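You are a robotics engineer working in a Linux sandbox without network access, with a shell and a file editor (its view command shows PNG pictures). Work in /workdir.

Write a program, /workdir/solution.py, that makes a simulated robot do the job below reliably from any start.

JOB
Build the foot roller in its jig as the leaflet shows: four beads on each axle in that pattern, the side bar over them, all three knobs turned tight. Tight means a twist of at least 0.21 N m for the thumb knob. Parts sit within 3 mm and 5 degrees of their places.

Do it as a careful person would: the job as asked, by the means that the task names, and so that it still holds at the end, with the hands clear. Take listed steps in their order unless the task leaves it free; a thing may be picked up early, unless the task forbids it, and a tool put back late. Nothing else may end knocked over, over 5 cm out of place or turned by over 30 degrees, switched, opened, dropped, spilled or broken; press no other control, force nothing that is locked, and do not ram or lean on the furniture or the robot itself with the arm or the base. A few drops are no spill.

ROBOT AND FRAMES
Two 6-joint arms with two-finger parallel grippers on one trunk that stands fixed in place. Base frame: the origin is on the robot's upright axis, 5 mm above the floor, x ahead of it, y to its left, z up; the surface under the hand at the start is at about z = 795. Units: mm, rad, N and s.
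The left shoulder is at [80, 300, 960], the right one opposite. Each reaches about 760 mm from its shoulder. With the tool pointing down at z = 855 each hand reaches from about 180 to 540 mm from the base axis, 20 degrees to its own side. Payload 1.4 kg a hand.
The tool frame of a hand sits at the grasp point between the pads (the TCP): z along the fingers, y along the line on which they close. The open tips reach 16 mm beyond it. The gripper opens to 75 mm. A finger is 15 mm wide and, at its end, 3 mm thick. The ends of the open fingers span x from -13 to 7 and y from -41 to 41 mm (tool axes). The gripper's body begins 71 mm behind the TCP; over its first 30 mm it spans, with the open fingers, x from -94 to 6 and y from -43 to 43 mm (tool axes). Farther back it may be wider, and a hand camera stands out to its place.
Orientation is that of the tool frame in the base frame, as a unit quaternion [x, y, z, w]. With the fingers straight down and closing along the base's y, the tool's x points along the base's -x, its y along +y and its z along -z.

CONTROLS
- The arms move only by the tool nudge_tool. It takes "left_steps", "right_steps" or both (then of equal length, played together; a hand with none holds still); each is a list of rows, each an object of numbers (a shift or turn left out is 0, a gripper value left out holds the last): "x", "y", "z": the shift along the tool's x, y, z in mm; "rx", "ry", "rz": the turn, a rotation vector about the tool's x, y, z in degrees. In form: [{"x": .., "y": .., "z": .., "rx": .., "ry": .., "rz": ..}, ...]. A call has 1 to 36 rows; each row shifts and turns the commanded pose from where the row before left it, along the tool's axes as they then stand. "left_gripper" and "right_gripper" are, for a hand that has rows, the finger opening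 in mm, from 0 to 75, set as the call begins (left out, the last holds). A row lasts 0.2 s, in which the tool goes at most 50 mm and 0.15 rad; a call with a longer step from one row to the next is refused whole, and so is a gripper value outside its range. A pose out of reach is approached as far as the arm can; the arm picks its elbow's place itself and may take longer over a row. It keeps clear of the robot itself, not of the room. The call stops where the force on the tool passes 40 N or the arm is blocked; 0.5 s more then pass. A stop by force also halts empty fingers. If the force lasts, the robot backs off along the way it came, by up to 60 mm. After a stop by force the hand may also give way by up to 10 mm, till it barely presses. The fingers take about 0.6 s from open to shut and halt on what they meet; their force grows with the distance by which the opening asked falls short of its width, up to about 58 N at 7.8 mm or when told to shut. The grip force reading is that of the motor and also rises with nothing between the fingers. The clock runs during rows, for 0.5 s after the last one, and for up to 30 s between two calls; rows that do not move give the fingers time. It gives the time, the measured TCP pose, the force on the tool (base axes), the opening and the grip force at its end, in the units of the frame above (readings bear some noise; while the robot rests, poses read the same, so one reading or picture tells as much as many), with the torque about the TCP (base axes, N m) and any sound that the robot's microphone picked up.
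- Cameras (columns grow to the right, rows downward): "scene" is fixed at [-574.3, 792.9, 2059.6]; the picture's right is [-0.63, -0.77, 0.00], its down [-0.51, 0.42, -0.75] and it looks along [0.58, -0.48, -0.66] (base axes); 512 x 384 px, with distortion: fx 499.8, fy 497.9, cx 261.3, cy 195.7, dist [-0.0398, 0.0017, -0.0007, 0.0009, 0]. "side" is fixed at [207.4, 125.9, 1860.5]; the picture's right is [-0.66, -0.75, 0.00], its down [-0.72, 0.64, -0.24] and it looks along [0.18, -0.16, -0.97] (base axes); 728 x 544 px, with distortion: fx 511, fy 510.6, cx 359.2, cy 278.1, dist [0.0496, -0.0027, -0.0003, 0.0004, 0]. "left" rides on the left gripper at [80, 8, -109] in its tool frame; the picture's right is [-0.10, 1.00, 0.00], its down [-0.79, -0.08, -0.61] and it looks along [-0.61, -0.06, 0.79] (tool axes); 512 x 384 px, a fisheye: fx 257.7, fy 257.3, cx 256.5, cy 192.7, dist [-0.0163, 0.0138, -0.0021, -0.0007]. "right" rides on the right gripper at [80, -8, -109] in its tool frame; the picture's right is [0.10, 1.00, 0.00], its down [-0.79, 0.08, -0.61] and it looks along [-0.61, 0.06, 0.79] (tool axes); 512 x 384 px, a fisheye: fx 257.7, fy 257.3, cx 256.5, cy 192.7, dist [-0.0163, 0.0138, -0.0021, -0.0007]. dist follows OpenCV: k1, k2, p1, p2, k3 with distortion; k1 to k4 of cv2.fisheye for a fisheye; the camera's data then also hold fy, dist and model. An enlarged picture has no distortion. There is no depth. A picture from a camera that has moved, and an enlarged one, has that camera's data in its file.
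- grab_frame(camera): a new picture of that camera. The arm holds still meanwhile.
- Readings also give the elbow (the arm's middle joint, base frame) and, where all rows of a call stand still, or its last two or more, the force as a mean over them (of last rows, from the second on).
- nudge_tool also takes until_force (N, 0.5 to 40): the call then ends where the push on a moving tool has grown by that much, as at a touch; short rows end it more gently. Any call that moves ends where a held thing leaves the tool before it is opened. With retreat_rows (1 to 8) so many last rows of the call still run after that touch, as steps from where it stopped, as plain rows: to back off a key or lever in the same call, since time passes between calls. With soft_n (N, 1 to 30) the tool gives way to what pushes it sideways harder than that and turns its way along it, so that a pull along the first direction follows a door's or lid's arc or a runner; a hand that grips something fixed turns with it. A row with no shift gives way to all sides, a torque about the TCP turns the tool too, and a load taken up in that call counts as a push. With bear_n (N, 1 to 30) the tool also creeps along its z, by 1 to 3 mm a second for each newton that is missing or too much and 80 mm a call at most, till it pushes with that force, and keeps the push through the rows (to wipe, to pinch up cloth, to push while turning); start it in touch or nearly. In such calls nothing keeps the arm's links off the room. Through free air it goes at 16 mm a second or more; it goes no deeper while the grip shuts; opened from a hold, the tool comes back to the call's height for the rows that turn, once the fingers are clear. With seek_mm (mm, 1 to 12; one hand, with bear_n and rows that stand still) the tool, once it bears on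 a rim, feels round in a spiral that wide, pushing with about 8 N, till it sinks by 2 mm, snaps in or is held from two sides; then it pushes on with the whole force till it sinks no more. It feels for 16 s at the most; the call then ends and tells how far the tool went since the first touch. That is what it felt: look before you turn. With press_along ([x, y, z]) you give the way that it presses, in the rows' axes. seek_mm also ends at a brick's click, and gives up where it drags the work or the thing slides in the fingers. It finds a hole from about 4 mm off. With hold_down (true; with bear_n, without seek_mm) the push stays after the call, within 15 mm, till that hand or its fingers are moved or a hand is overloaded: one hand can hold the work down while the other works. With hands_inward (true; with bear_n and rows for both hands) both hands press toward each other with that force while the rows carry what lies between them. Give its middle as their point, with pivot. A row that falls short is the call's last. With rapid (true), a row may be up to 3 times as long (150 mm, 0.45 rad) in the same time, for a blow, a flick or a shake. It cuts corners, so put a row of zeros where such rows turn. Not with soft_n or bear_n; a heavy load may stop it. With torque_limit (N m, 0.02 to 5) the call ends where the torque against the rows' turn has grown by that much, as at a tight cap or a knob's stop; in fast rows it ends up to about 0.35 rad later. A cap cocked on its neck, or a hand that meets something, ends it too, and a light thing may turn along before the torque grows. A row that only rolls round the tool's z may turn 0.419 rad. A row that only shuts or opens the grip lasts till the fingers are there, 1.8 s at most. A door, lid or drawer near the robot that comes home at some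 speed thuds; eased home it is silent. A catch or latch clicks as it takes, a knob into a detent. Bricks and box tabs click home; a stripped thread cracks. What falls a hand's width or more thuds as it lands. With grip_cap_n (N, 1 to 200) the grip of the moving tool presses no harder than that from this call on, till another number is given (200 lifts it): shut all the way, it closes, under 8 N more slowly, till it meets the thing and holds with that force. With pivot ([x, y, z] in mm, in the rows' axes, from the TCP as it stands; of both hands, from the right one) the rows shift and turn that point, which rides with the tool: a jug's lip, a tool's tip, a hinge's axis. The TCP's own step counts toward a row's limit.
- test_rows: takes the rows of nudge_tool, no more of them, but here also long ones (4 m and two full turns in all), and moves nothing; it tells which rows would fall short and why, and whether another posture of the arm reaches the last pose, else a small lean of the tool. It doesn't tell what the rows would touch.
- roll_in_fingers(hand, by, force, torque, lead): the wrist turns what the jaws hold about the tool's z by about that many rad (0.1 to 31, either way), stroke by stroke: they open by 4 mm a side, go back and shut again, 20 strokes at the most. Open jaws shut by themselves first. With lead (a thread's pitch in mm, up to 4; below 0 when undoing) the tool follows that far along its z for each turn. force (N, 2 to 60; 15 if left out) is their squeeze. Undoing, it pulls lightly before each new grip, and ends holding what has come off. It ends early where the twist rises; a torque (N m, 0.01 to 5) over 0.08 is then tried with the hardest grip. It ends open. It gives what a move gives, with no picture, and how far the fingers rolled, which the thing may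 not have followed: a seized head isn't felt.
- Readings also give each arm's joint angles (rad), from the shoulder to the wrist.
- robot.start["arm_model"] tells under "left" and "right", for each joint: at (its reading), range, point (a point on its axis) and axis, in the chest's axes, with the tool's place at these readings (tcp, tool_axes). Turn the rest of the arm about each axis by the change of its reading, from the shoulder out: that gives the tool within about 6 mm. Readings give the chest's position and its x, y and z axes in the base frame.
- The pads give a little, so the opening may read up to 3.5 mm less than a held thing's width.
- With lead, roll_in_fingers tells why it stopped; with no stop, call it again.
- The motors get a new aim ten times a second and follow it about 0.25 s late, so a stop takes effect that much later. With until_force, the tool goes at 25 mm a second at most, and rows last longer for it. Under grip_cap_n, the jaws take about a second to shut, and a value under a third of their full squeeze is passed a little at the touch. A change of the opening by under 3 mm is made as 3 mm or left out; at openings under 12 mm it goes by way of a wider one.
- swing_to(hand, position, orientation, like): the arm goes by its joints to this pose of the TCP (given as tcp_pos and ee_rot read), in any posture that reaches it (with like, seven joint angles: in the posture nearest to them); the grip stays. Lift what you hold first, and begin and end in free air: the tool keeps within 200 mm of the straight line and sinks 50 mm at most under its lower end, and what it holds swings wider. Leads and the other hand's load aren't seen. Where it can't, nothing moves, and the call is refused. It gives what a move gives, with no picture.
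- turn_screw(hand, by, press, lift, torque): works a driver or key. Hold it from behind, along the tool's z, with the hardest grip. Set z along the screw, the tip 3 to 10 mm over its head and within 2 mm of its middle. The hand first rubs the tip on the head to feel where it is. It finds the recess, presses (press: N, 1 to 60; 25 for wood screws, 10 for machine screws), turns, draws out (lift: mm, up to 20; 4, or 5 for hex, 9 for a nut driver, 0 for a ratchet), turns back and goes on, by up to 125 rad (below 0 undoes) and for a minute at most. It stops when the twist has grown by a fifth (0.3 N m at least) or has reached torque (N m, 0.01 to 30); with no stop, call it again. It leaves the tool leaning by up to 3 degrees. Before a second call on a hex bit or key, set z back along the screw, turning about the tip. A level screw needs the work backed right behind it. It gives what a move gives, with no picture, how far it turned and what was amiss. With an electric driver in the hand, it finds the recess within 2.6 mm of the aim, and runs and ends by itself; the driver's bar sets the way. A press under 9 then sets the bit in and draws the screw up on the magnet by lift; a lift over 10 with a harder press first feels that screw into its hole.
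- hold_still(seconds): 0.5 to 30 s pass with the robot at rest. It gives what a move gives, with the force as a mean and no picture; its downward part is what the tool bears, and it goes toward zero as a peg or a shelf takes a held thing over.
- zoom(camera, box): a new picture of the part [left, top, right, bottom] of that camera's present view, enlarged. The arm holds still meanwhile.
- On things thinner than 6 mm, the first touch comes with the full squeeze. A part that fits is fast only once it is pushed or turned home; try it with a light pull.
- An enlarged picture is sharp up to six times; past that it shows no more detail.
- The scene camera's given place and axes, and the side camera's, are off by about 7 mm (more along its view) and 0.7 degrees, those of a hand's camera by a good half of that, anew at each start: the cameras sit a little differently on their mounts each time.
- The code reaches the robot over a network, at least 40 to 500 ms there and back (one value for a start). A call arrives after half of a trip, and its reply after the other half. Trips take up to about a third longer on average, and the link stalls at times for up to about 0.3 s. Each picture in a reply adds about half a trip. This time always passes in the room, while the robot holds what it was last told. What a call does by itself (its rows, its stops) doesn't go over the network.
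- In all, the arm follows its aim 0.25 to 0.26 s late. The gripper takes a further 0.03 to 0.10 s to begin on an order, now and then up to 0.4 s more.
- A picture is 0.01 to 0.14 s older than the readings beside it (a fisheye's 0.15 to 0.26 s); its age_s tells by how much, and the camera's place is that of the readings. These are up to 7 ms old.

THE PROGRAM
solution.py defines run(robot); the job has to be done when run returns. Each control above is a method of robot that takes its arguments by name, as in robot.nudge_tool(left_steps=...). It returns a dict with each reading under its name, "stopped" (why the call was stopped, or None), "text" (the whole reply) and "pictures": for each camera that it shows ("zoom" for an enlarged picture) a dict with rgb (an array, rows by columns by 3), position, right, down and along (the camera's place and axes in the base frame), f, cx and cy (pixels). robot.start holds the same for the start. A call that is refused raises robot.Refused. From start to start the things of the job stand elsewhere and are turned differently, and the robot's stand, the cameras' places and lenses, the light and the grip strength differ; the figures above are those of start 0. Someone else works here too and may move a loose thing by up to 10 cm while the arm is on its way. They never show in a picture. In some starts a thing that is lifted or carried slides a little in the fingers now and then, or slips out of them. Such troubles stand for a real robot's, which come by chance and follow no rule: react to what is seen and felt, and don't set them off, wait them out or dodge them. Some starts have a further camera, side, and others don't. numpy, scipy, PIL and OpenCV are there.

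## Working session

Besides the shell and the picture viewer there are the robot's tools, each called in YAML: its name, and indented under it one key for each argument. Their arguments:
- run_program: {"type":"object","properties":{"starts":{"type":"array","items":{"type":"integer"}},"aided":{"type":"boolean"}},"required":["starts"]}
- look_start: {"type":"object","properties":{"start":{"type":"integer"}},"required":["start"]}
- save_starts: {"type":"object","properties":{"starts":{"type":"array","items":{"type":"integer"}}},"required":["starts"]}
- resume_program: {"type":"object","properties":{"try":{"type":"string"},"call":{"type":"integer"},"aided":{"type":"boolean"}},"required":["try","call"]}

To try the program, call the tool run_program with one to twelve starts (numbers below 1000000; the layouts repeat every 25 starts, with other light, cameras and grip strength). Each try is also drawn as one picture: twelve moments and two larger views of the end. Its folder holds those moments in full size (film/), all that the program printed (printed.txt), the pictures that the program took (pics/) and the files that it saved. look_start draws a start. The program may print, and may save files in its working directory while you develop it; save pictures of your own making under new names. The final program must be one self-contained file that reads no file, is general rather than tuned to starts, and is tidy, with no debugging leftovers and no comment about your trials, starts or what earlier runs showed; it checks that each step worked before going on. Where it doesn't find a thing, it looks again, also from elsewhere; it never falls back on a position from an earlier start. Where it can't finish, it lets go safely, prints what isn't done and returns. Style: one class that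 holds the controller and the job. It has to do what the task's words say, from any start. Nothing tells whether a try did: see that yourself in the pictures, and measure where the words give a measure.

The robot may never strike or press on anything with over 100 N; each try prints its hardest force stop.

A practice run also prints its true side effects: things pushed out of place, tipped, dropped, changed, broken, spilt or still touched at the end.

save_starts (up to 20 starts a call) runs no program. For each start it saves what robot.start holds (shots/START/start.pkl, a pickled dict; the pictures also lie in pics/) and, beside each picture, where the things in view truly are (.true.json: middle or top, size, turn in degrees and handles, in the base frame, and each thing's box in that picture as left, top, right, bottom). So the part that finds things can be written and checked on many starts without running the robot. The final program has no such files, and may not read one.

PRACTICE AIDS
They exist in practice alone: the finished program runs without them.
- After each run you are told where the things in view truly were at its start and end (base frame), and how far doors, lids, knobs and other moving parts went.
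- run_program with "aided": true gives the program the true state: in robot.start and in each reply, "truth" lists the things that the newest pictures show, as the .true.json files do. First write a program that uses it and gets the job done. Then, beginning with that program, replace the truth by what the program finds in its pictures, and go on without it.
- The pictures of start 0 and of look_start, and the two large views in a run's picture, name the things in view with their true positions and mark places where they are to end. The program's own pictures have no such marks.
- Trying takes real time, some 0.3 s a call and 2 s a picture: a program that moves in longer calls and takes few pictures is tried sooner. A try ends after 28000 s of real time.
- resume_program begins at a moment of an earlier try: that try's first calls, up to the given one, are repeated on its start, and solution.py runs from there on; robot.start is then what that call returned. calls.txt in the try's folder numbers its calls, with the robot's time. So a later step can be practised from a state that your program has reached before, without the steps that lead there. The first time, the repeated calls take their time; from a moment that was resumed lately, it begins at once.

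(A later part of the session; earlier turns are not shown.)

run_program:
  starts: [98,83,94,80,87,76,79,77,78,91,90,95]

```text
start 98: the program ran to its end; ended at 3321 s after 1605 calls; force stops 0; side effects: none; picture: runs/032_start98/film.png
truly, at the start (base frame, mm): grooved roller bead middle [530.0, -203.0, 826.0], turned -86.0 degrees; knobbly roller bead middle [647.0, 232.0, 822.0], turned 104.0 degrees; knobbly roller bead middle [454.0, -342.0, 826.0], turned 55.0 degrees; grooved roller bead middle [387.0, 120.0, 826.0], turned 115.0 degrees; smooth roller bead middle [540.0, 219.0, 826.0], turned -107.0 degrees; grooved roller bead middle [516.0, -280.0, 826.0], turned 96.0 degrees; grooved roller bead middle [366.0, 232.0, 826.0], turned -87.0 degrees; smooth roller bead middle [628.0, -303.0, 826.0], turned -25.0 degrees; grooved roller bead middle [390.0, -240.0, 824.0], turned -62.0 degrees; knobbly roller bead middle [679.0, -180.0, 822.0], turned 89.0 degrees; knobbly roller bead middle [650.0, 138.0, 823.0], turned 7.0 degrees; grooved roller bead middle [487.0, 298.0, 817.0], turned -76.0 degrees; roller side bar middle [442.0, -131.0, 821.0], turned -2.0 degrees; thumb knob middle [404.0, 20.0, 824.0], turned -86.0 degrees; thumb knob middle [386.0, -27.0, 824.0], turned 80.0 degrees; thumb knob middle [475.0, 150.0, 824.0], turned 12.0 degrees
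truly, at the end (base frame, mm): grooved roller bead middle [578.0, -34.0, 894.0], turned -117.0 degrees; knobbly roller bead middle [575.0, 26.0, 868.0], turned 45.0 degrees; knobbly roller bead middle [582.0, -93.0, 868.0], turned 110.0 degrees; grooved roller bead middle [578.0, -34.0, 868.0], turned 72.0 degrees; smooth roller bead middle [578.0, -34.0, 920.0], turned -111.0 degrees; grooved roller bead middle [582.0, -93.0, 842.0], turned 129.0 degrees; grooved roller bead middle [575.0, 26.0, 842.0], turned -128.0 degrees; smooth roller bead middle [578.0, -34.0, 842.0], turned -46.0 degrees; grooved roller bead middle [582.0, -94.0, 920.0], turned -19.0 degrees; knobbly roller bead middle [582.0, -94.0, 894.0], turned 118.0 degrees; knobbly roller bead middle [575.0, 26.0, 894.0], turned -43.0 degrees; grooved roller bead middle [575.0, 26.0, 920.0], turned -123.0 degrees; roller side bar middle [578.0, -34.0, 942.0], turned -87.0 degrees; thumb knob middle [575.0, 26.0, 962.0], turned -60.0 degrees; thumb knob middle [578.0, -34.0, 962.0], turned 73.0 degrees; thumb knob middle [582.0, -94.0, 962.0], turned -22.0 degrees
Looking again, as the thumb knob isn't where it was seen.
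Looking again, as the thumb knob has left its thread.
Looking again, as no thumb knob is seen where a hand can take it.
Looking again, as the thumb knob isn't where it was seen.
Looking again, as no thumb knob is seen where a hand can take it.
Looking again, as no thumb knob is seen where a hand can take it.
The foot roller is built and its three knobs are tight.

start 83: the program ran to its end; ended at 2589 s after 1190 calls; force stops 0; side effects: none; picture: runs/032_start83/film.png
truly, at the start (base frame, mm): grooved roller bead middle [235.0, -99.0, 830.0], turned 42.0 degrees; knobbly roller bead middle [495.0, 165.0, 831.0], turned 92.0 degrees; knobbly roller bead middle [225.0, -243.0, 827.0], turned 49.0 degrees; grooved roller bead middle [258.0, 167.0, 831.0], turned -172.0 degrees; smooth roller bead middle [417.0, 241.0, 831.0], turned -48.0 degrees; grooved roller bead middle [328.0, -328.0, 828.0], turned 148.0 degrees; grooved roller bead middle [271.0, 293.0, 829.0], turned -79.0 degrees; smooth roller bead middle [424.0, -326.0, 828.0], turned 42.0 degrees; grooved roller bead middle [305.0, -183.0, 831.0], turned 100.0 degrees; knobbly roller bead middle [525.0, -242.0, 828.0], turned -86.0 degrees; knobbly roller bead middle [375.0, 151.0, 831.0], turned -90.0 degrees; grooved roller bead middle [349.0, 248.0, 831.0], turned 1.0 degrees; roller side bar middle [338.0, -14.0, 834.0], turned -90.0 degrees; thumb knob middle [501.0, 78.0, 830.0], turned 67.0 degrees; thumb knob middle [409.0, -142.0, 830.0], turned -170.0 degrees; thumb knob middle [224.0, -174.0, 824.0], turned -91.0 degrees
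truly, at the end (base frame, mm): grooved roller bead middle [436.0, 48.0, 925.0], turned 165.0 degrees; knobbly roller bead middle [436.0, -72.0, 899.0], turned 45.0 degrees; knobbly roller bead middle [436.0, 47.0, 899.0], turned 150.0 degrees; grooved roller bead middle [436.0, -12.0, 873.0], turned -177.0 degrees; smooth roller bead middle [436.0, -12.0, 847.0], turned -121.0 degrees; grooved roller bead middle [436.0, -12.0, 899.0], turned -69.0 degrees; grooved roller bead middle [436.0, -72.0, 925.0], turned 149.0 degrees; smooth roller bead middle [437.0, -12.0, 925.0], turned -175.0 degrees; grooved roller bead middle [436.0, -73.0, 847.0], turned 86.0 degrees; knobbly roller bead middle [436.0, -72.0, 873.0], turned -45.0 degrees; knobbly roller bead middle [436.0, 47.0, 873.0], turned -107.0 degrees; grooved roller bead middle [436.0, 47.0, 847.0], turned -27.0 degrees; roller side bar middle [436.0, -12.0, 948.0], turned -90.0 degrees; thumb knob middle [436.0, -73.0, 967.0], turned -16.0 degrees; thumb knob middle [436.0, -13.0, 967.0], turned 121.0 degrees; thumb knob middle [436.0, 47.0, 967.0], turned 119.0 degrees
Looking again, as the grooved bead can't be made out in the fingers.
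The foot roller is built and its three knobs are tight.

start 94: the program ran to its end; ended at 3123 s after 1277 calls; force stops 0; side effects: none; picture: runs/032_start94/film.png
truly, at the start (base frame, mm): grooved roller bead middle [417.0, -336.0, 818.0], turned 144.0 degrees; knobbly roller bead middle [511.0, 6.0, 818.0], turned -92.0 degrees; knobbly roller bead middle [300.0, -418.0, 818.0], turned -92.0 degrees; grooved roller bead middle [287.0, -17.0, 818.0], turned -158.0 degrees; smooth roller bead middle [493.0, 78.0, 818.0], turned 85.0 degrees; grooved roller bead middle [398.0, -498.0, 809.0], turned 160.0 degrees; grooved roller bead middle [346.0, 136.0, 818.0], turned -133.0 degrees; smooth roller bead middle [295.0, -530.0, 809.0], turned -173.0 degrees; grooved roller bead middle [255.0, -284.0, 818.0], turned -110.0 degrees; knobbly roller bead middle [525.0, -375.0, 814.0], turned 98.0 degrees; knobbly roller bead middle [419.0, 6.0, 818.0], turned -96.0 degrees; grooved roller bead middle [478.0, 153.0, 814.0], turned -178.0 degrees; roller side bar middle [363.0, -153.0, 821.0], turned -96.0 degrees; thumb knob middle [299.0, -80.0, 817.0], turned -96.0 degrees; thumb knob middle [291.0, -145.0, 817.0], turned -96.0 degrees; thumb knob middle [332.0, -294.0, 817.0], turned -67.0 degrees
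truly, at the end (base frame, mm): grooved roller bead middle [454.0, -223.0, 834.0], turned 169.0 degrees; knobbly roller bead middle [454.0, -223.0, 886.0], turned -90.0 degrees; knobbly roller bead middle [468.0, -104.0, 886.0], turned -22.0 degrees; grooved roller bead middle [461.0, -164.0, 860.0], turned 139.0 degrees; smooth roller bead middle [461.0, -163.0, 834.0], turned 61.0 degrees; grooved roller bead middle [454.0, -223.0, 912.0], turned -133.0 degrees; grooved roller bead middle [469.0, -103.0, 834.0], turned -158.0 degrees; smooth roller bead middle [461.0, -164.0, 912.0], turned -90.0 degrees; grooved roller bead middle [461.0, -164.0, 886.0], turned -47.0 degrees; knobbly roller bead middle [454.0, -223.0, 860.0], turned 137.0 degrees; knobbly roller bead middle [468.0, -103.0, 860.0], turned -118.0 degrees; grooved roller bead middle [468.0, -104.0, 912.0], turned 48.0 degrees; roller side bar middle [461.0, -163.0, 935.0], turned -97.0 degrees; thumb knob middle [461.0, -163.0, 954.0], turned -134.0 degrees; thumb knob middle [468.0, -104.0, 954.0], turned -144.0 degrees; thumb knob middle [454.0, -223.0, 954.0], turned -62.0 degrees
Looking again, as the knobbly bead left the fingers.
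Looking again, as the knobbly bead isn't where it was seen.
Looking again, as the side bar left the fingers.
The foot roller is built and its three knobs are tight.

start 80: the program ran to its end; ended at 2962 s after 1261 calls; force stops 0; side effects: none; picture: runs/032_start80/film.png
truly, at the start (base frame, mm): grooved roller bead middle [492.0, -212.0, 823.0], turned -90.0 degrees; knobbly roller bead middle [637.0, 105.0, 820.0], turned -80.0 degrees; knobbly roller bead middle [358.0, -333.0, 823.0], turned 84.0 degrees; grooved roller bead middle [413.0, 118.0, 823.0], turned -90.0 degrees; smooth roller bead middle [569.0, 220.0, 823.0], turned 172.0 degrees; grooved roller bead middle [486.0, -393.0, 814.0], turned 105.0 degrees; grooved roller bead middle [538.0, 301.0, 814.0], turned 153.0 degrees; smooth roller bead middle [572.0, -288.0, 823.0], turned -90.0 degrees; grooved roller bead middle [350.0, -227.0, 821.0], turned -73.0 degrees; knobbly roller bead middle [367.0, -115.0, 823.0], turned 108.0 degrees; knobbly roller bead middle [537.0, 119.0, 823.0], turned -150.0 degrees; grooved roller bead middle [355.0, 258.0, 819.0], turned 85.0 degrees; roller side bar middle [455.0, -47.0, 826.0], turned -90.0 degrees; thumb knob middle [347.0, -7.0, 812.0], turned -2.0 degrees; thumb knob middle [347.0, 106.0, 814.0], turned 67.0 degrees; thumb knob middle [495.0, -270.0, 821.0], turned -89.0 degrees
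truly, at the end (base frame, mm): grooved roller bead middle [552.0, -46.0, 865.0], turned -150.0 degrees; knobbly roller bead middle [554.0, 13.0, 891.0], turned -117.0 degrees; knobbly roller bead middle [552.0, -107.0, 891.0], turned 107.0 degrees; grooved roller bead middle [552.0, -107.0, 839.0], turned -86.0 degrees; smooth roller bead middle [552.0, -46.0, 917.0], turned 164.0 degrees; grooved roller bead middle [552.0, -47.0, 891.0], turned 134.0 degrees; grooved roller bead middle [554.0, 14.0, 839.0], turned 108.0 degrees; smooth roller bead middle [553.0, -47.0, 839.0], turned -83.0 degrees; grooved roller bead middle [552.0, -107.0, 917.0], turned -74.0 degrees; knobbly roller bead middle [552.0, -107.0, 865.0], turned 121.0 degrees; knobbly roller bead middle [554.0, 14.0, 865.0], turned 176.0 degrees; grooved roller bead middle [554.0, 13.0, 917.0], turned 66.0 degrees; roller side bar middle [552.0, -47.0, 939.0], turned -91.0 degrees; thumb knob middle [552.0, -107.0, 959.0], turned 15.0 degrees; thumb knob middle [554.0, 13.0, 959.0], turned -112.0 degrees; thumb knob middle [553.0, -47.0, 959.0], turned -69.0 degrees
Looking again, as the grooved bead left the fingers.
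Looking again, as the thumb knob lies too far askew in the fingers.
The foot roller is built and its three knobs are tight.

start 87: the program ran to its end; ended at 2334 s after 1170 calls; force stops 0; side effects: none; picture: runs/032_start87/film.png
truly, at the start (base frame, mm): grooved roller bead middle [444.0, -184.0, 828.0], turned -62.0 degrees; knobbly roller bead middle [636.0, 151.0, 828.0], turned -114.0 degrees; knobbly roller bead middle [475.0, -375.0, 819.0], turned 4.0 degrees; grooved roller bead middle [619.0, 248.0, 828.0], turned 168.0 degrees; smooth roller bead middle [523.0, 417.0, 819.0], turned -18.0 degrees; grooved roller bead middle [469.0, -281.0, 828.0], turned -6.0 degrees; grooved roller bead middle [531.0, 342.0, 819.0], turned -140.0 degrees; smooth roller bead middle [331.0, -213.0, 824.0], turned -137.0 degrees; grooved roller bead middle [381.0, -106.0, 828.0], turned -75.0 degrees; knobbly roller bead middle [630.0, -148.0, 825.0], turned 22.0 degrees; knobbly roller bead middle [505.0, 174.0, 828.0], turned -93.0 degrees; grooved roller bead middle [460.0, 325.0, 824.0], turned 104.0 degrees; roller side bar middle [457.0, 12.0, 831.0], turned -93.0 degrees; thumb knob middle [363.0, 43.0, 826.0], turned 32.0 degrees; thumb knob middle [398.0, 155.0, 826.0], turned 52.0 degrees; thumb knob middle [548.0, -171.0, 826.0], turned 64.0 degrees
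truly, at the end (base frame, mm): grooved roller bead middle [556.0, 7.0, 870.0], turned -19.0 degrees; knobbly roller bead middle [552.0, -53.0, 896.0], turned -124.0 degrees; knobbly roller bead middle [552.0, -53.0, 870.0], turned 63.0 degrees; grooved roller bead middle [559.0, 67.0, 844.0], turned 130.0 degrees; smooth roller bead middle [555.0, 7.0, 844.0], turned -40.0 degrees; grooved roller bead middle [555.0, 7.0, 896.0], turned 14.0 degrees; smooth roller bead middle [555.0, 7.0, 922.0], turned -30.0 degrees; grooved roller bead middle [552.0, -53.0, 844.0], turned -59.0 degrees; knobbly roller bead middle [559.0, 67.0, 896.0], turned 37.0 degrees; knobbly roller bead middle [559.0, 67.0, 870.0], turned -123.0 degrees; grooved roller bead middle [560.0, 67.0, 922.0], turned 78.0 degrees; roller side bar middle [555.0, 7.0, 944.0], turned -94.0 degrees; thumb knob middle [551.0, -53.0, 964.0], turned 2.0 degrees; thumb knob middle [559.0, 67.0, 964.0], turned 51.0 degrees; thumb knob middle [555.0, 7.0, 964.0], turned 93.0 degrees; start key middle [608.0, -393.0, 865.0], slid to -0.0 (shut 0.0, open 2.0)
truly, parts that move: add key slides from 0 (shut) to 2 (open) mm: -0 at the start, -0 to -0 on the way, -0 at the end; start key slides from 0 (shut) to 2 (open) mm: -0 at the start, -0 to -0 on the way, -0 at the end
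Looking again, as the grooved bead isn't where it was seen.
The foot roller is built and its three knobs are tight.

start 76: the program ran to its end; ended at 2297 s after 940 calls; force stops 0; side effects: none; picture: runs/032_start76/film.png
truly, at the start (base frame, mm): grooved roller bead middle [411.0, -191.0, 824.0], turned -89.0 degrees; knobbly roller bead middle [474.0, 114.0, 824.0], turned -156.0 degrees; knobbly roller bead middle [317.0, -299.0, 824.0], turned -48.0 degrees; grooved roller bead middle [554.0, 191.0, 820.0], turned -168.0 degrees; smooth roller bead middle [487.0, 268.0, 824.0], turned -48.0 degrees; grooved roller bead middle [402.0, -338.0, 820.0], turned -41.0 degrees; grooved roller bead middle [410.0, 284.0, 821.0], turned -68.0 degrees; smooth roller bead middle [499.0, -277.0, 824.0], turned 157.0 degrees; grooved roller bead middle [344.0, -204.0, 824.0], turned 35.0 degrees; knobbly roller bead middle [491.0, -189.0, 824.0], turned -89.0 degrees; knobbly roller bead middle [397.0, 118.0, 824.0], turned -176.0 degrees; grooved roller bead middle [339.0, 218.0, 824.0], turned 65.0 degrees; roller side bar middle [370.0, -27.0, 827.0], turned -89.0 degrees; thumb knob middle [256.0, 48.0, 815.0], turned 75.0 degrees; thumb knob middle [278.0, -118.0, 823.0], turned -151.0 degrees; thumb knob middle [304.0, 132.0, 823.0], turned -37.0 degrees
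truly, at the end (base frame, mm): grooved roller bead middle [470.0, -83.0, 840.0], turned -71.0 degrees; knobbly roller bead middle [468.0, 36.0, 892.0], turned -134.0 degrees; knobbly roller bead middle [470.0, -84.0, 892.0], turned -9.0 degrees; grooved roller bead middle [468.0, 36.0, 840.0], turned 140.0 degrees; smooth roller bead middle [469.0, -24.0, 840.0], turned -48.0 degrees; grooved roller bead middle [469.0, -84.0, 918.0], turned 85.0 degrees; grooved roller bead middle [468.0, 36.0, 918.0], turned 163.0 degrees; smooth roller bead middle [468.0, -24.0, 918.0], turned -156.0 degrees; grooved roller bead middle [468.0, -23.0, 866.0], turned 21.0 degrees; knobbly roller bead middle [469.0, -84.0, 866.0], turned -60.0 degrees; knobbly roller bead middle [468.0, 36.0, 866.0], turned 163.0 degrees; grooved roller bead middle [468.0, -24.0, 892.0], turned 15.0 degrees; roller side bar middle [468.0, -24.0, 941.0], turned -89.0 degrees; thumb knob middle [468.0, 36.0, 960.0], turned -145.0 degrees; thumb knob middle [469.0, -24.0, 960.0], turned 169.0 degrees; thumb knob middle [469.0, -84.0, 960.0], turned -83.0 degrees
The foot roller is built and its three knobs are tight.

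start 79: the program ran to its end; ended at 2169 s after 910 calls; force stops 0; side effects: none; picture: runs/032_start79/film.png
truly, at the start (base frame, mm): grooved roller bead middle [558.0, -298.0, 824.0], turned 175.0 degrees; knobbly roller bead middle [573.0, 121.0, 827.0], turned -65.0 degrees; knobbly roller bead middle [339.0, -346.0, 824.0], turned -29.0 degrees; grooved roller bead middle [401.0, 127.0, 827.0], turned -11.0 degrees; smooth roller bead middle [388.0, 246.0, 827.0], turned -112.0 degrees; grooved roller bead middle [414.0, -285.0, 827.0], turned -97.0 degrees; grooved roller bead middle [480.0, 328.0, 818.0], turned -2.0 degrees; smooth roller bead middle [473.0, -327.0, 827.0], turned 39.0 degrees; grooved roller bead middle [315.0, 130.0, 823.0], turned 12.0 degrees; knobbly roller bead middle [554.0, -193.0, 827.0], turned -13.0 degrees; knobbly roller bead middle [493.0, 88.0, 827.0], turned 156.0 degrees; grooved roller bead middle [565.0, 207.0, 827.0], turned 62.0 degrees; roller side bar middle [413.0, -49.0, 830.0], turned 85.0 degrees; thumb knob middle [326.0, 55.0, 825.0], turned 50.0 degrees; thumb knob middle [333.0, -34.0, 825.0], turned -97.0 degrees; thumb knob middle [301.0, -196.0, 825.0], turned 79.0 degrees
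truly, at the end (base frame, mm): grooved roller bead middle [503.0, -53.0, 895.0], turned -122.0 degrees; knobbly roller bead middle [511.0, 6.0, 869.0], turned -96.0 degrees; knobbly roller bead middle [495.0, -113.0, 895.0], turned 100.0 degrees; grooved roller bead middle [510.0, 6.0, 843.0], turned -29.0 degrees; smooth roller bead middle [502.0, -53.0, 843.0], turned -125.0 degrees; grooved roller bead middle [494.0, -113.0, 843.0], turned -61.0 degrees; grooved roller bead middle [510.0, 6.0, 921.0], turned -54.0 degrees; smooth roller bead middle [503.0, -54.0, 921.0], turned 84.0 degrees; grooved roller bead middle [495.0, -113.0, 921.0], turned -98.0 degrees; knobbly roller bead middle [495.0, -113.0, 869.0], turned 34.0 degrees; knobbly roller bead middle [510.0, 7.0, 895.0], turned 175.0 degrees; grooved roller bead middle [503.0, -53.0, 869.0], turned 58.0 degrees; roller side bar middle [502.0, -53.0, 943.0], turned 83.0 degrees; thumb knob middle [510.0, 6.0, 963.0], turned 21.0 degrees; thumb knob middle [502.0, -53.0, 963.0], turned -125.0 degrees; thumb knob middle [495.0, -113.0, 963.0], turned 39.0 degrees
The foot roller is built and its three knobs are tight.

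start 77: the program ran to its end; ended at 2784 s after 1296 calls; force stops 0; side effects: none; picture: runs/032_start77/film.png
truly, at the start (base frame, mm): grooved roller bead middle [392.0, -250.0, 827.0], turned 37.0 degrees; knobbly roller bead middle [350.0, 71.0, 827.0], turned -25.0 degrees; knobbly roller bead middle [298.0, -381.0, 825.0], turned -155.0 degrees; grooved roller bead middle [270.0, 32.0, 827.0], turned -131.0 degrees; smooth roller bead middle [284.0, 214.0, 818.0], turned -11.0 degrees; grooved roller bead middle [428.0, -369.0, 827.0], turned 153.0 degrees; grooved roller bead middle [390.0, 244.0, 818.0], turned 1.0 degrees; smooth roller bead middle [531.0, -350.0, 827.0], turned 81.0 degrees; grooved roller bead middle [285.0, -246.0, 825.0], turned 148.0 degrees; knobbly roller bead middle [436.0, 79.0, 827.0], turned -17.0 degrees; knobbly roller bead middle [307.0, -131.0, 827.0], turned 136.0 degrees; grooved roller bead middle [472.0, 194.0, 827.0], turned 98.0 degrees; roller side bar middle [374.0, -101.0, 830.0], turned -84.0 degrees; thumb knob middle [308.0, -34.0, 826.0], turned 82.0 degrees; thumb knob middle [542.0, 92.0, 817.0], turned -87.0 degrees; thumb knob middle [330.0, -305.0, 826.0], turned -134.0 degrees
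truly, at the end (base frame, mm): grooved roller bead middle [477.0, -150.0, 843.0], turned 82.0 degrees; knobbly roller bead middle [466.0, -30.0, 869.0], turned -42.0 degrees; knobbly roller bead middle [466.0, -30.0, 895.0], turned 170.0 degrees; grooved roller bead middle [466.0, -31.0, 843.0], turned -113.0 degrees; smooth roller bead middle [471.0, -90.0, 921.0], turned 1.0 degrees; grooved roller bead middle [471.0, -91.0, 869.0], turned 177.0 degrees; grooved roller bead middle [476.0, -150.0, 921.0], turned -16.0 degrees; smooth roller bead middle [472.0, -90.0, 843.0], turned 110.0 degrees; grooved roller bead middle [466.0, -31.0, 921.0], turned 139.0 degrees; knobbly roller bead middle [476.0, -150.0, 895.0], turned -29.0 degrees; knobbly roller bead middle [477.0, -149.0, 869.0], turned 130.0 degrees; grooved roller bead middle [471.0, -90.0, 895.0], turned 46.0 degrees; roller side bar middle [471.0, -91.0, 944.0], turned -85.0 degrees; thumb knob middle [477.0, -150.0, 963.0], turned 43.0 degrees; thumb knob middle [466.0, -30.0, 963.0], turned -86.0 degrees; thumb knob middle [472.0, -90.0, 963.0], turned -123.0 degrees
Looking again, as the grooved bead isn't where it was seen.
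Looking again, as the grooved bead left the fingers.
Looking again, as the knobbly bead left the fingers.
The foot roller is built and its three knobs are tight.

start 78: the program ran to its end; ended at 2709 s after 1274 calls; force stops 0; side effects: none; picture: runs/032_start78/film.png
truly, at the start (base frame, mm): grooved roller bead middle [532.0, -321.0, 828.0], turned 86.0 degrees; knobbly roller bead middle [569.0, -98.0, 823.0], turned -7.0 degrees; knobbly roller bead middle [297.0, -328.0, 828.0], turned 43.0 degrees; grooved roller bead middle [337.0, 130.0, 828.0], turned 175.0 degrees; smooth roller bead middle [408.0, 271.0, 819.0], turned -112.0 degrees; grooved roller bead middle [451.0, -348.0, 828.0], turned 57.0 degrees; grooved roller bead middle [271.0, 180.0, 825.0], turned 111.0 degrees; smooth roller bead middle [363.0, -421.0, 819.0], turned 40.0 degrees; grooved roller bead middle [337.0, -223.0, 828.0], turned -90.0 degrees; knobbly roller bead middle [560.0, -223.0, 825.0], turned 150.0 degrees; knobbly roller bead middle [272.0, 36.0, 825.0], turned 60.0 degrees; grooved roller bead middle [320.0, 250.0, 825.0], turned -180.0 degrees; roller side bar middle [378.0, -58.0, 831.0], turned -90.0 degrees; thumb knob middle [546.0, 49.0, 826.0], turned -102.0 degrees; thumb knob middle [265.0, 104.0, 817.0], turned 9.0 degrees; thumb knob middle [405.0, -191.0, 826.0], turned 178.0 degrees
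truly, at the end (base frame, mm): grooved roller bead middle [477.0, -117.0, 844.0], turned 124.0 degrees; knobbly roller bead middle [476.0, 3.0, 896.0], turned -24.0 degrees; knobbly roller bead middle [476.0, 3.0, 870.0], turned 45.0 degrees; grooved roller bead middle [477.0, 3.0, 844.0], turned 159.0 degrees; smooth roller bead middle [476.0, -57.0, 922.0], turned -129.0 degrees; grooved roller bead middle [477.0, -57.0, 870.0], turned 138.0 degrees; grooved roller bead middle [477.0, -117.0, 922.0], turned -5.0 degrees; smooth roller bead middle [476.0, -57.0, 844.0], turned 73.0 degrees; grooved roller bead middle [477.0, -57.0, 896.0], turned -58.0 degrees; knobbly roller bead middle [476.0, -117.0, 870.0], turned -165.0 degrees; knobbly roller bead middle [476.0, -117.0, 896.0], turned -65.0 degrees; grooved roller bead middle [476.0, 3.0, 922.0], turned 26.0 degrees; roller side bar middle [476.0, -58.0, 944.0], turned -90.0 degrees; thumb knob middle [477.0, 3.0, 964.0], turned -147.0 degrees; thumb knob middle [476.0, -117.0, 964.0], turned -55.0 degrees; thumb knob middle [476.0, -57.0, 964.0], turned 158.0 degrees
Looking again, as the grooved bead isn't where it was seen.
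Looking again, as the fingers missed the grooved bead.
Looking again, as the fingers missed the knobbly bead.
The foot roller is built and its three knobs are tight.

start 91: the program ran to its end; ended at 2592 s after 1180 calls; force stops 0; side effects: none; picture: runs/032_start91/film.png
truly, at the start (base frame, mm): grooved roller bead middle [583.0, -416.0, 821.0], turned 113.0 degrees; knobbly roller bead middle [601.0, 58.0, 824.0], turned 12.0 degrees; knobbly roller bead middle [338.0, -391.0, 824.0], turned 41.0 degrees; grooved roller bead middle [343.0, -1.0, 824.0], turned 12.0 degrees; smooth roller bead middle [519.0, 238.0, 815.0], turned -135.0 degrees; grooved roller bead middle [504.0, -410.0, 824.0], turned -98.0 degrees; grooved roller bead middle [397.0, 174.0, 819.0], turned -123.0 degrees; smooth roller bead middle [379.0, -472.0, 815.0], turned 70.0 degrees; grooved roller bead middle [589.0, -324.0, 821.0], turned -16.0 degrees; knobbly roller bead middle [445.0, -314.0, 824.0], turned -173.0 degrees; knobbly roller bead middle [584.0, -13.0, 824.0], turned -38.0 degrees; grooved roller bead middle [426.0, 102.0, 824.0], turned -101.0 degrees; roller side bar middle [424.0, -146.0, 827.0], turned -95.0 degrees; thumb knob middle [361.0, -95.0, 822.0], turned -103.0 degrees; thumb knob middle [331.0, -193.0, 822.0], turned 108.0 degrees; thumb knob middle [603.0, -242.0, 813.0], turned -57.0 degrees
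truly, at the end (base frame, mm): grooved roller bead middle [528.0, -94.0, 918.0], turned 114.0 degrees; knobbly roller bead middle [528.0, -94.0, 866.0], turned -13.0 degrees; knobbly roller bead middle [516.0, -214.0, 892.0], turned 97.0 degrees; grooved roller bead middle [516.0, -213.0, 840.0], turned 1.0 degrees; smooth roller bead middle [523.0, -154.0, 918.0], turned -155.0 degrees; grooved roller bead middle [523.0, -154.0, 866.0], turned -83.0 degrees; grooved roller bead middle [515.0, -214.0, 918.0], turned -162.0 degrees; smooth roller bead middle [523.0, -153.0, 840.0], turned 113.0 degrees; grooved roller bead middle [522.0, -154.0, 892.0], turned 3.0 degrees; knobbly roller bead middle [516.0, -214.0, 866.0], turned -135.0 degrees; knobbly roller bead middle [528.0, -94.0, 892.0], turned -33.0 degrees; grooved roller bead middle [528.0, -95.0, 840.0], turned -132.0 degrees; roller side bar middle [521.0, -154.0, 940.0], turned -96.0 degrees; thumb knob middle [522.0, -154.0, 960.0], turned -120.0 degrees; thumb knob middle [516.0, -214.0, 960.0], turned 16.0 degrees; thumb knob middle [528.0, -94.0, 960.0], turned -108.0 degrees
Looking again, as the smooth bead isn't where it was seen.
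Looking again, as the grooved bead isn't where it was seen.
The foot roller is built and its three knobs are tight.

start 90: the program ran to its end; ended at 2250 s after 1079 calls; force stops 0; side effects: none; picture: runs/032_start90/film.png
truly, at the start (base frame, mm): grooved roller bead middle [233.0, -229.0, 823.0], turned 55.0 degrees; knobbly roller bead middle [510.0, 72.0, 828.0], turned 171.0 degrees; knobbly roller bead middle [392.0, -381.0, 824.0], turned 1.0 degrees; grooved roller bead middle [325.0, 93.0, 828.0], turned 20.0 degrees; smooth roller bead middle [432.0, 145.0, 828.0], turned 138.0 degrees; grooved roller bead middle [308.0, -355.0, 828.0], turned 47.0 degrees; grooved roller bead middle [458.0, 221.0, 828.0], turned -74.0 degrees; smooth roller bead middle [474.0, -345.0, 828.0], turned 121.0 degrees; grooved roller bead middle [239.0, -49.0, 824.0], turned -117.0 degrees; knobbly roller bead middle [534.0, -244.0, 823.0], turned 43.0 degrees; knobbly roller bead middle [535.0, 152.0, 825.0], turned -95.0 degrees; grooved roller bead middle [319.0, 245.0, 824.0], turned 146.0 degrees; roller side bar middle [349.0, -68.0, 831.0], turned -91.0 degrees; thumb knob middle [245.0, 92.0, 817.0], turned 71.0 degrees; thumb knob middle [369.0, -220.0, 826.0], turned 36.0 degrees; thumb knob middle [240.0, -134.0, 817.0], turned -18.0 degrees
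truly, at the end (base frame, mm): grooved roller bead middle [449.0, -9.0, 922.0], turned 135.0 degrees; knobbly roller bead middle [449.0, -10.0, 896.0], turned 122.0 degrees; knobbly roller bead middle [446.0, -129.0, 896.0], turned 131.0 degrees; grooved roller bead middle [449.0, -10.0, 844.0], turned 9.0 degrees; smooth roller bead middle [448.0, -69.0, 922.0], turned 112.0 degrees; grooved roller bead middle [448.0, -69.0, 870.0], turned 129.0 degrees; grooved roller bead middle [446.0, -129.0, 844.0], turned -99.0 degrees; smooth roller bead middle [448.0, -69.0, 844.0], turned 142.0 degrees; grooved roller bead middle [446.0, -129.0, 922.0], turned 119.0 degrees; knobbly roller bead middle [446.0, -129.0, 870.0], turned 79.0 degrees; knobbly roller bead middle [449.0, -9.0, 870.0], turned -148.0 degrees; grooved roller bead middle [448.0, -69.0, 896.0], turned -5.0 degrees; roller side bar middle [446.0, -69.0, 944.0], turned -92.0 degrees; thumb knob middle [445.0, -129.0, 964.0], turned 69.0 degrees; thumb knob middle [447.0, -69.0, 964.0], turned 18.0 degrees; thumb knob middle [449.0, -9.0, 964.0], turned 26.0 degrees
Looking again, as the thumb knob lies too far askew in the fingers.
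The foot roller is built and its three knobs are tight.

start 95: the program ran to its end; ended at 3555 s after 1436 calls; force stops 0; side effects: none; picture: runs/032_start95/film.png
truly, at the start (base frame, mm): grooved roller bead middle [591.0, -201.0, 810.0], turned -23.0 degrees; knobbly roller bead middle [506.0, 21.0, 814.0], turned 1.0 degrees; knobbly roller bead middle [370.0, -474.0, 805.0], turned 90.0 degrees; grooved roller bead middle [342.0, 9.0, 814.0], turned 170.0 degrees; smooth roller bead middle [459.0, 84.0, 814.0], turned -69.0 degrees; grooved roller bead middle [452.0, -464.0, 805.0], turned 176.0 degrees; grooved roller bead middle [326.0, 121.0, 814.0], turned 95.0 degrees; smooth roller bead middle [378.0, -387.0, 814.0], turned -101.0 degrees; grooved roller bead middle [332.0, -282.0, 814.0], turned -128.0 degrees; knobbly roller bead middle [546.0, -337.0, 814.0], turned 92.0 degrees; knobbly roller bead middle [588.0, -17.0, 812.0], turned 2.0 degrees; grooved roller bead middle [422.0, 265.0, 805.0], turned -100.0 degrees; roller side bar middle [404.0, -113.0, 817.0], turned -91.0 degrees; thumb knob middle [298.0, 63.0, 804.0], turned 180.0 degrees; thumb knob middle [335.0, -225.0, 813.0], turned 179.0 degrees; thumb knob middle [296.0, -144.0, 805.0], turned -51.0 degrees
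truly, at the end (base frame, mm): grooved roller bead middle [504.0, -55.0, 908.0], turned 18.0 degrees; knobbly roller bead middle [504.0, -55.0, 856.0], turned 38.0 degrees; knobbly roller bead middle [501.0, -174.0, 882.0], turned 162.0 degrees; grooved roller bead middle [501.0, -174.0, 830.0], turned 163.0 degrees; smooth roller bead middle [502.0, -114.0, 908.0], turned -82.0 degrees; grooved roller bead middle [502.0, -114.0, 882.0], turned -105.0 degrees; grooved roller bead middle [504.0, -54.0, 830.0], turned 90.0 degrees; smooth roller bead middle [502.0, -114.0, 830.0], turned -80.0 degrees; grooved roller bead middle [502.0, -114.0, 856.0], turned -158.0 degrees; knobbly roller bead middle [501.0, -174.0, 856.0], turned 136.0 degrees; knobbly roller bead middle [504.0, -54.0, 882.0], turned -28.0 degrees; grooved roller bead middle [501.0, -174.0, 908.0], turned -125.0 degrees; roller side bar middle [501.0, -114.0, 931.0], turned -91.0 degrees; thumb knob middle [500.0, -174.0, 950.0], turned 172.0 degrees; thumb knob middle [502.0, -114.0, 950.0], turned 171.0 degrees; thumb knob middle [503.0, -54.0, 950.0], turned -97.0 degrees
Looking again, as the grooved bead isn't where it was seen.
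Looking again, as the grooved bead isn't where it was seen.
Looking again, as the grooved bead isn't where it was seen.
The foot roller is built and its three knobs are tight.
```

```bash
cd /workdir && grep -n "STEP 12" runs/032_start98/log.txt; awk '/STEP 12/{p=1} p' runs/032_start98/log.txt | grep -v "twist" | cut -c1-220 | head -150
```

```text
205:[492 922] CK STEP 12 side bar t=1706
[492 922] CK STEP 12 side bar t=1706
[492 922] take left B(440,-131,17 t0) lean 55 head -2 merit 7.3
[498 945]   settle True 0 [-0.3 -0.0 0.1 | -0.2 -0.9 -0.3]
[501 950]   fit@501 see_load 0.57 [0.2 0.2 -0.7 | -0.1 -1.8 0.4]
[501 950]   fit@497 take 0.76 [-0.2 -0.3 0.2 | 0.8 -1.3 0.5]
[501 950]  gap 54.6 load [-0.6 -0.2 -0.2 | 0.2 -0.5 3.7]
[505 965]  way lean 65 head -86 low 0 sweep 0 merit -23.1 eye [ 324. -103.  253.]
[508 966]   fit@507 see_load 0.53 [0.3 0.2 0.2 | -0.5 0.5 -2.0] [  1.5  -2.5 162.5] [-0.7  0.5 -1.5  0.7 -1.  -0.2]
[511 971]   settle True 3 [0.9 0.2 0.1 | -0.4 0.4 -1.7]
[513 971]   fit@512 see_load 0.51 [-0.3 -0.1 -0.0 | 0.2 -0.2 0.6] [  2.4   0.1 151.2] [-0.5 -0.4 -1.2  0.2 -1.1 -0. ]
[513 971]   settle True 0 [0.6 0.1 0.1 | -0.2 0.1 -1.1]
[514 976]   sink 15.5 [-6.5, 0.2, -1.8]
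[516 976]   fit@515 see_load 0.57 [0.2 -0.1 -0.3 | -1.1 -0.5 0.3] [  1.1  -0.4 135.8] [-1.1  0.2 -0.7  0.3 -1.1 -0. ]
[523 988]   fit@522 height_of 0.47 [-0.4 -0.0 -0.1 | -0.3 -0.7 -0.0] [ -0.6   0.4 114. ] [ 0.6  2.3 -0.5 -0.3 -1.2  0.3]
[523 988] CK STEP 13 thumb knob t=1861
[523 988] take right T(384,-27,20 t0) lean 50 head 39 merit 12.0
[529 1007]   settle True 0 [0.1 0.1 -0.1 | -0.8 -0.5 -0.0]
[532 1011]   fit@532 see_load 0.72 [0.9 -0.9 0.0 | 0.9 0.9 -0.1]
[532 1011]   fit@528 take 0.74 [-0.1 0.2 -0.0 | -1.1 0.7 -0.5]
[532 1011]  gap 28.9 load [-0.75 -0.   -0.66  3.64  0.3  10.86]
[536 1023]  way lean 49 head 64 low 0 sweep 70 merit -5.2 eye [261. 148. 324.]
[539 1024]   fit@538 see_load 0.68 [-0.7 0.1 -0.1 | -0.2 -0.7 0.1] [  0.9  -2.5 153.5] [-1.4 -0.1  0.5 -0.2 -0.7  0.1]
[546 1034]   settle True 7 [-1.0 0.8 1.3 | 0.2 0.1 0.6]
[548 1034]   fit@547 see_load 0.68 [0.1 -0.2 -0.0 | -0.2 0.1 0.6] [  0.4  -0.2 146.6] [-1.5  0.1  0.6 -0.2 -0.5  0.7]
[548 1034]   settle True 0 [-0.8 0.5 1.3 | 0.1 0.3 1.1]
[549 1038]   sink 7.5 [-6.1, -3.4, -0.5]
[551 1038]   fit@550 see_load 0.59 [1.9 -1.4 -0.0 | -0.6 -0.4 0.3] [ -0.1   0.1 139.3] [-2.5  0.2  0.5 -0.9 -1.2  1.1]
[556 1047]   fit@555 height_of 0.61 [0.0 -0.0 -0.0 | -0.1 -0.0 5.4] [ -0.    0.1 138.9] [-1.6  0.1  0.5 -0.  -0.7  1.2]
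[583 1110]   fit@582 height_of 0.41 [0.1 -0.2 0.0 | -0.2 -0.1 4.3] [ -0.    0.2 137.8] [-1.2 -0.9 -0.4  0.3 -1.4 -0.4]
[605 1163]   fit@604 height_of 0.39 [0.1 -0.1 0.0 | -0.0 -0.0 3.2] [ -0.    0.  136.7] [-1.3 -0.9 -0.3  0.5 -1.4 -0.3]
[627 1216]   fit@626 height_of 0.41 [0.1 -0.2 0.0 | -0.1 -0.0 2.2] [ -0.    0.1 135.7] [-1.2 -0.7 -0.3  0.2 -1.4 -0.7]
[649 1269]   fit@648 height_of 0.37 [0.0 -0.1 0.0 | -0.2 0.2 1.1] [  0.2   0.2 134.6] [-1.3 -0.6 -0.2  0.3 -0.9 -0.4]
[680 1332]   fit@679 height_of 0.41 [-0.0 -0.0 0.0 | -0.1 0.3 0.0] [  0.3   0.1 133.5] [-1.2 -0.5 -0.1  0.4 -1.2 -0.2]
[701 1370]   fit@700 height_of 0.32 [-0.6 0.3 0.0 | -0.0 0.1 -0.5] [  0.1   0.  133. ] [-1.5 -0.4 -0.1 -0.4 -1.3 -0. ]
[701 1370] CK STEP 14 thumb knob t=2828
[701 1370] take right T(401,19,21 t0) lean 45 head 43 merit 12.0
[704 1379]   fit@704 take 0.01 [0.0 -0.0 -0.0 | 0.8 -0.4 0.1]
[704 1379] PRINT Looking again, as the thumb knob isn't where it was seen.
[708 1386]   fit@707 height_of 0.14 [-0.1 0.3 0.0 | 0.0 -0.0 3.0] [-60.   -0.  136.5] [-1.4 -1.1 -0.4 -1.7 -0.4 -0.1]
[710 1386]   fit@709 height_of 0.13 [-0.1 0.3 -0.0 | 0.1 0.1 2.9] [-59.9  -0.1 136.4] [-0.5 -0.6 -0.2 -1.7 -0.4 -0. ]
[814 1585] parts T(489,35,20 t0)/0.68 T(472,149,20 t0)/0.63
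[814 1585] take right T(472,149,20 t0) lean 45 head 52 merit 11.9
[820 1623]   settle True 2 [0.2 0.2 0.2 | -0.3 0.3 0.7]
[823 1628]   fit@823 see_load 0.65 [0.6 -0.5 -0.0 | -0.2 0.6 -0.2]
[823 1628]   fit@817 take 0.73 [-0.1 0.0 -0.0 | -1.1 1.4 -0.3]
[823 1628]  gap 28.9 load [-0.7   0.   -0.71  5.88  0.28 10.37]
[827 1642]  way lean 44 head 54 low 0 sweep 70 merit -3.9 eye [273. 118. 298.]
[830 1642]   fit@829 see_load 0.57 [-0.9 -0.2 0.0 | 0.5 -0.3 0.8] [-60.8   0.9 152.7] [ 0.   1.3 -0.2  0.6 -0.6  0.8]
[831 1646]   settle True 1 [-0.8 -0.1 2.4 | -0.1 0.1 -0.8]
[833 1646]   fit@832 see_load 0.55 [0.2 -0.2 -0.1 | -0.3 0.1 -0.1] [-59.6   0.4 144.6] [-0.1  1.5 -0.1  0.4 -0.4  0.8]
[833 1646]   settle True 0 [-0.6 -0.3 2.4 | -0.3 0.2 -0.9]
[834 1651]   sink 5.8 [-6.1, -2.0, 2.0]
[836 1651]   fit@835 see_load 0.57 [1.1 -0.9 -0.0 | 0.1 -0.3 0.7] [-60.    0.4 139.5] [ 0.   1.1 -0.4  0.4 -0.8  1.6]
[841 1660]   fit@840 height_of 0.54 [-0.1 0.0 -0.0 | -0.9 0.2 5.8] [-59.7   0.8 139.3] [-1.   1.9  0.2  0.3 -0.9  0.8]
[871 1734]   fit@870 height_of 0.49 [-0.1 -0.6 0.0 | -0.4 -0.3 4.4] [-60.3   0.4 137.9] [-2.6  0.5 -0.  -0.5 -1.6  0.4]
[902 1804]   fit@901 height_of 0.41 [0.0 -0.1 -0.0 | -0.3 -0.2 2.9] [-60.2   0.3 136.4] [-2.7  0.4 -0.1 -0.4 -1.2  0.4]
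[932 1872]   fit@931 height_of 0.40 [0.1 -0.1 0.0 | -0.3 -0.2 1.4] [-60.2   0.3 134.9] [-2.5  0.  -0.2 -0.8 -1.   0.6]
[965 1945]   fit@964 height_of 0.48 [-0.3 -0.6 -0.0 | -0.2 -0.2 0.1] [-60.1   0.2 133.6] [-2.9  0.5 -0.1 -0.9 -1.5 -0.2]
[990 1987]   fit@989 height_of 0.47 [0.2 -0.4 0.0 | -0.4 0.1 0.1] [-59.9   0.4 133.6] [-2.5  0.8 -0.1 -0.2 -1.1 -0.1]
[990 1987] CK STEP 15 thumb knob t=3965
[990 1987] take right T(489,35,20 t0) lean 55 head 6 merit 10.8
[994 1999]   settle True 0 [0.1 -0.1 -0.1 | 0.3 0.5 -0.1]
[997 2004]   fit@997 see_load 0.69 [0.4 -2.4 -0.0 | -0.2 0.7 0.6]
[997 2004]   fit@993 take 0.76 [0.2 0.1 0.0 | -0.9 1.4 -0.4]
[997 2004]  gap 29.1 load [-0.8  -0.   -0.61  5.48  0.28  7.68]
[1001 2018]  way lean 53 head 64 low 0 sweep 70 merit -6.7 eye [204. 173. 226.]
[1004 2018]   fit@1003 see_load 0.62 [-2.6 0.8 -0.3 | -0.1 0.9 -0.3] [ 62.6   0.1 153.2] [-2.6  1.1  0.7 -0.7 -0.4  0.1]
[1006 2022]   settle True 2 [-1.2 0.9 3.2 | 0.3 -0.2 -0.4]
[1008 2022]   fit@1007 see_load 0.66 [0.4 -0.1 -0.2 | 0.1 0.3 -0.5] [ 60.3  -0.7 144.6] [-2.6  1.1  0.7 -0.5  0.1 -0.5]
[1008 2022]   settle True 0 [-0.8 0.8 3.1 | 0.5 0.2 -0.9]
[1009 2027]   sink 6.8 [-5.1, -3.3, 1.5]
[1011 2027]   fit@1010 see_load 0.72 [1.8 -1.0 -0.1 | -0.3 -0.2 1.6] [ 60.3  -0.6 139.3] [-3.5  1.2  0.7 -0.6  0.2  1.1]
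[1016 2036]   fit@1015 height_of 0.63 [0.2 -0.3 0.0 | -0.1 0.5 5.8] [ 60.5   0.  139.3] [-2.4  1.1  0.7 -0.6  0.2  2.4]
[1043 2106]   fit@1042 height_of 0.37 [0.5 0.3 -0.0 | 0.6 -0.0 4.0] [ 59.9  -0.6 137.5] [-0.7  0.9 -1.  -1.8  1.7 -0.1]
[1067 2168]   fit@1066 height_of 0.36 [-0.2 0.1 0.0 | 0.5 0.1 2.7] [ 60.1  -0.5 136.2] [-0.6  0.7 -0.5 -1.7  1.8 -0.2]
[1099 2239]   fit@1098 height_of 0.34 [-0.1 -0.1 0.0 | 0.3 0.1 1.3] [ 60.1  -0.3 134.8] [-0.7  0.9 -1.  -1.8  1.7 -0.2]
[1126 2288]   settle False 10 [-0.3 -0.8 2.9 | 0.4 -1.7 9.8]
[1129 2293] PRINT Looking again, as the thumb knob has left its thread.
[1233 2493] parts T(563,-120,29 t92)/0.35
[1233 2493] PRINT Looking again, as no thumb knob is seen where a hand can take it.
[1237 2526]   fit@1236 height_of 0.18 [-0.0 -0.0 -0.0 | 0.6 0.4 -2.9] [ 60.4  -0.6 130.6] [-1.8  1.1  0.3 -0.4  0.4 -0.1]
[1239 2526]   fit@1238 height_of 0.18 [-0.1 -0.0 -0.0 | 0.5 0.4 -2.9] [ 60.4  -0.5 130.6] [-1.8  1.1  0.3 -0.4  0.5 -0.1]
[1343 2727] parts T(590,-140,31 t91)/0.29
[1343 2727] take right T(590,-140,31 t91) lean 120 head 14 merit -5.5
[1346 2763]   fit@1346 take 0.23 [0.1 -0.2 1.0 | 0.7 3.3 0.6]
[1346 2763] PRINT Looking again, as the thumb knob isn't where it was seen.
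[1350 2769]   fit@1349 height_of 0.11 [-0.1 0.1 -0.0 | 0.1 0.1 1.2] [ 60.1  -0.1 134.7] [-0.7  0.1 -1.  -0.6  1.   0.3]
[1352 2769]   fit@1351 height_of 0.11 [-0.1 0.1 -0.0 | 0.1 0.1 1.2] [ 60.1  -0.1 134.7] [-0.6 -0.1 -1.1 -0.5  1.1  0.3]
[1454 2967] parts T(618,60,20 t104)/0.28
[1454 2967] PRINT Looking again, as no thumb knob is seen where a hand can take it.
[1456 2967]   fit@1455 height_of 0.10 [0.0 -0.0 -0.0 | 0.0 -0.0 3.9] [ 60.   -0.  137.4] [-1.5  0.6 -0.2 -2.5 -0.7 -1.1]
[1458 2967]   fit@1457 height_of 0.09 [-0.2 0.1 -0.0 | 0.0 0.2 3.6] [ 60.1  -0.  137.1] [-1.3  0.5 -0.4 -2.5 -0.7 -1.1]
[1560 3194] parts T(646,-519,8 t96)/0.32
[1560 3194] PRINT Looking again, as no thumb knob is seen where a hand can take it.
[1564 3227]   fit@1563 height_of 0.26 [0.1 0.1 -0.0 | 0.6 0.2 0.4] [ 60.2  -0.6 133.9] [-1.9  0.5  0.1 -2.4 -1.5 -0.2]
[1596 3300]   fit@1595 height_of 0.38 [-0.2 -0.0 -0.0 | 0.6 0.2 -0.3] [ 60.2  -0.7 133.2] [-0.3  1.7 -0.9 -2.3 -1.5 -0.6]
[1603 3313]   fit@1602 height_of 0.37 [0.0 -0.6 0.0 | 0.0 0.4 -0.1] [ 60.4  -0.  133.4] [-1.8 -0.3 -1.7 -2.3 -1.4 -0.6]
[1605 3321] PRINT The foot roller is built and its three knobs are tight.
[1605 3321] END t=5782
```

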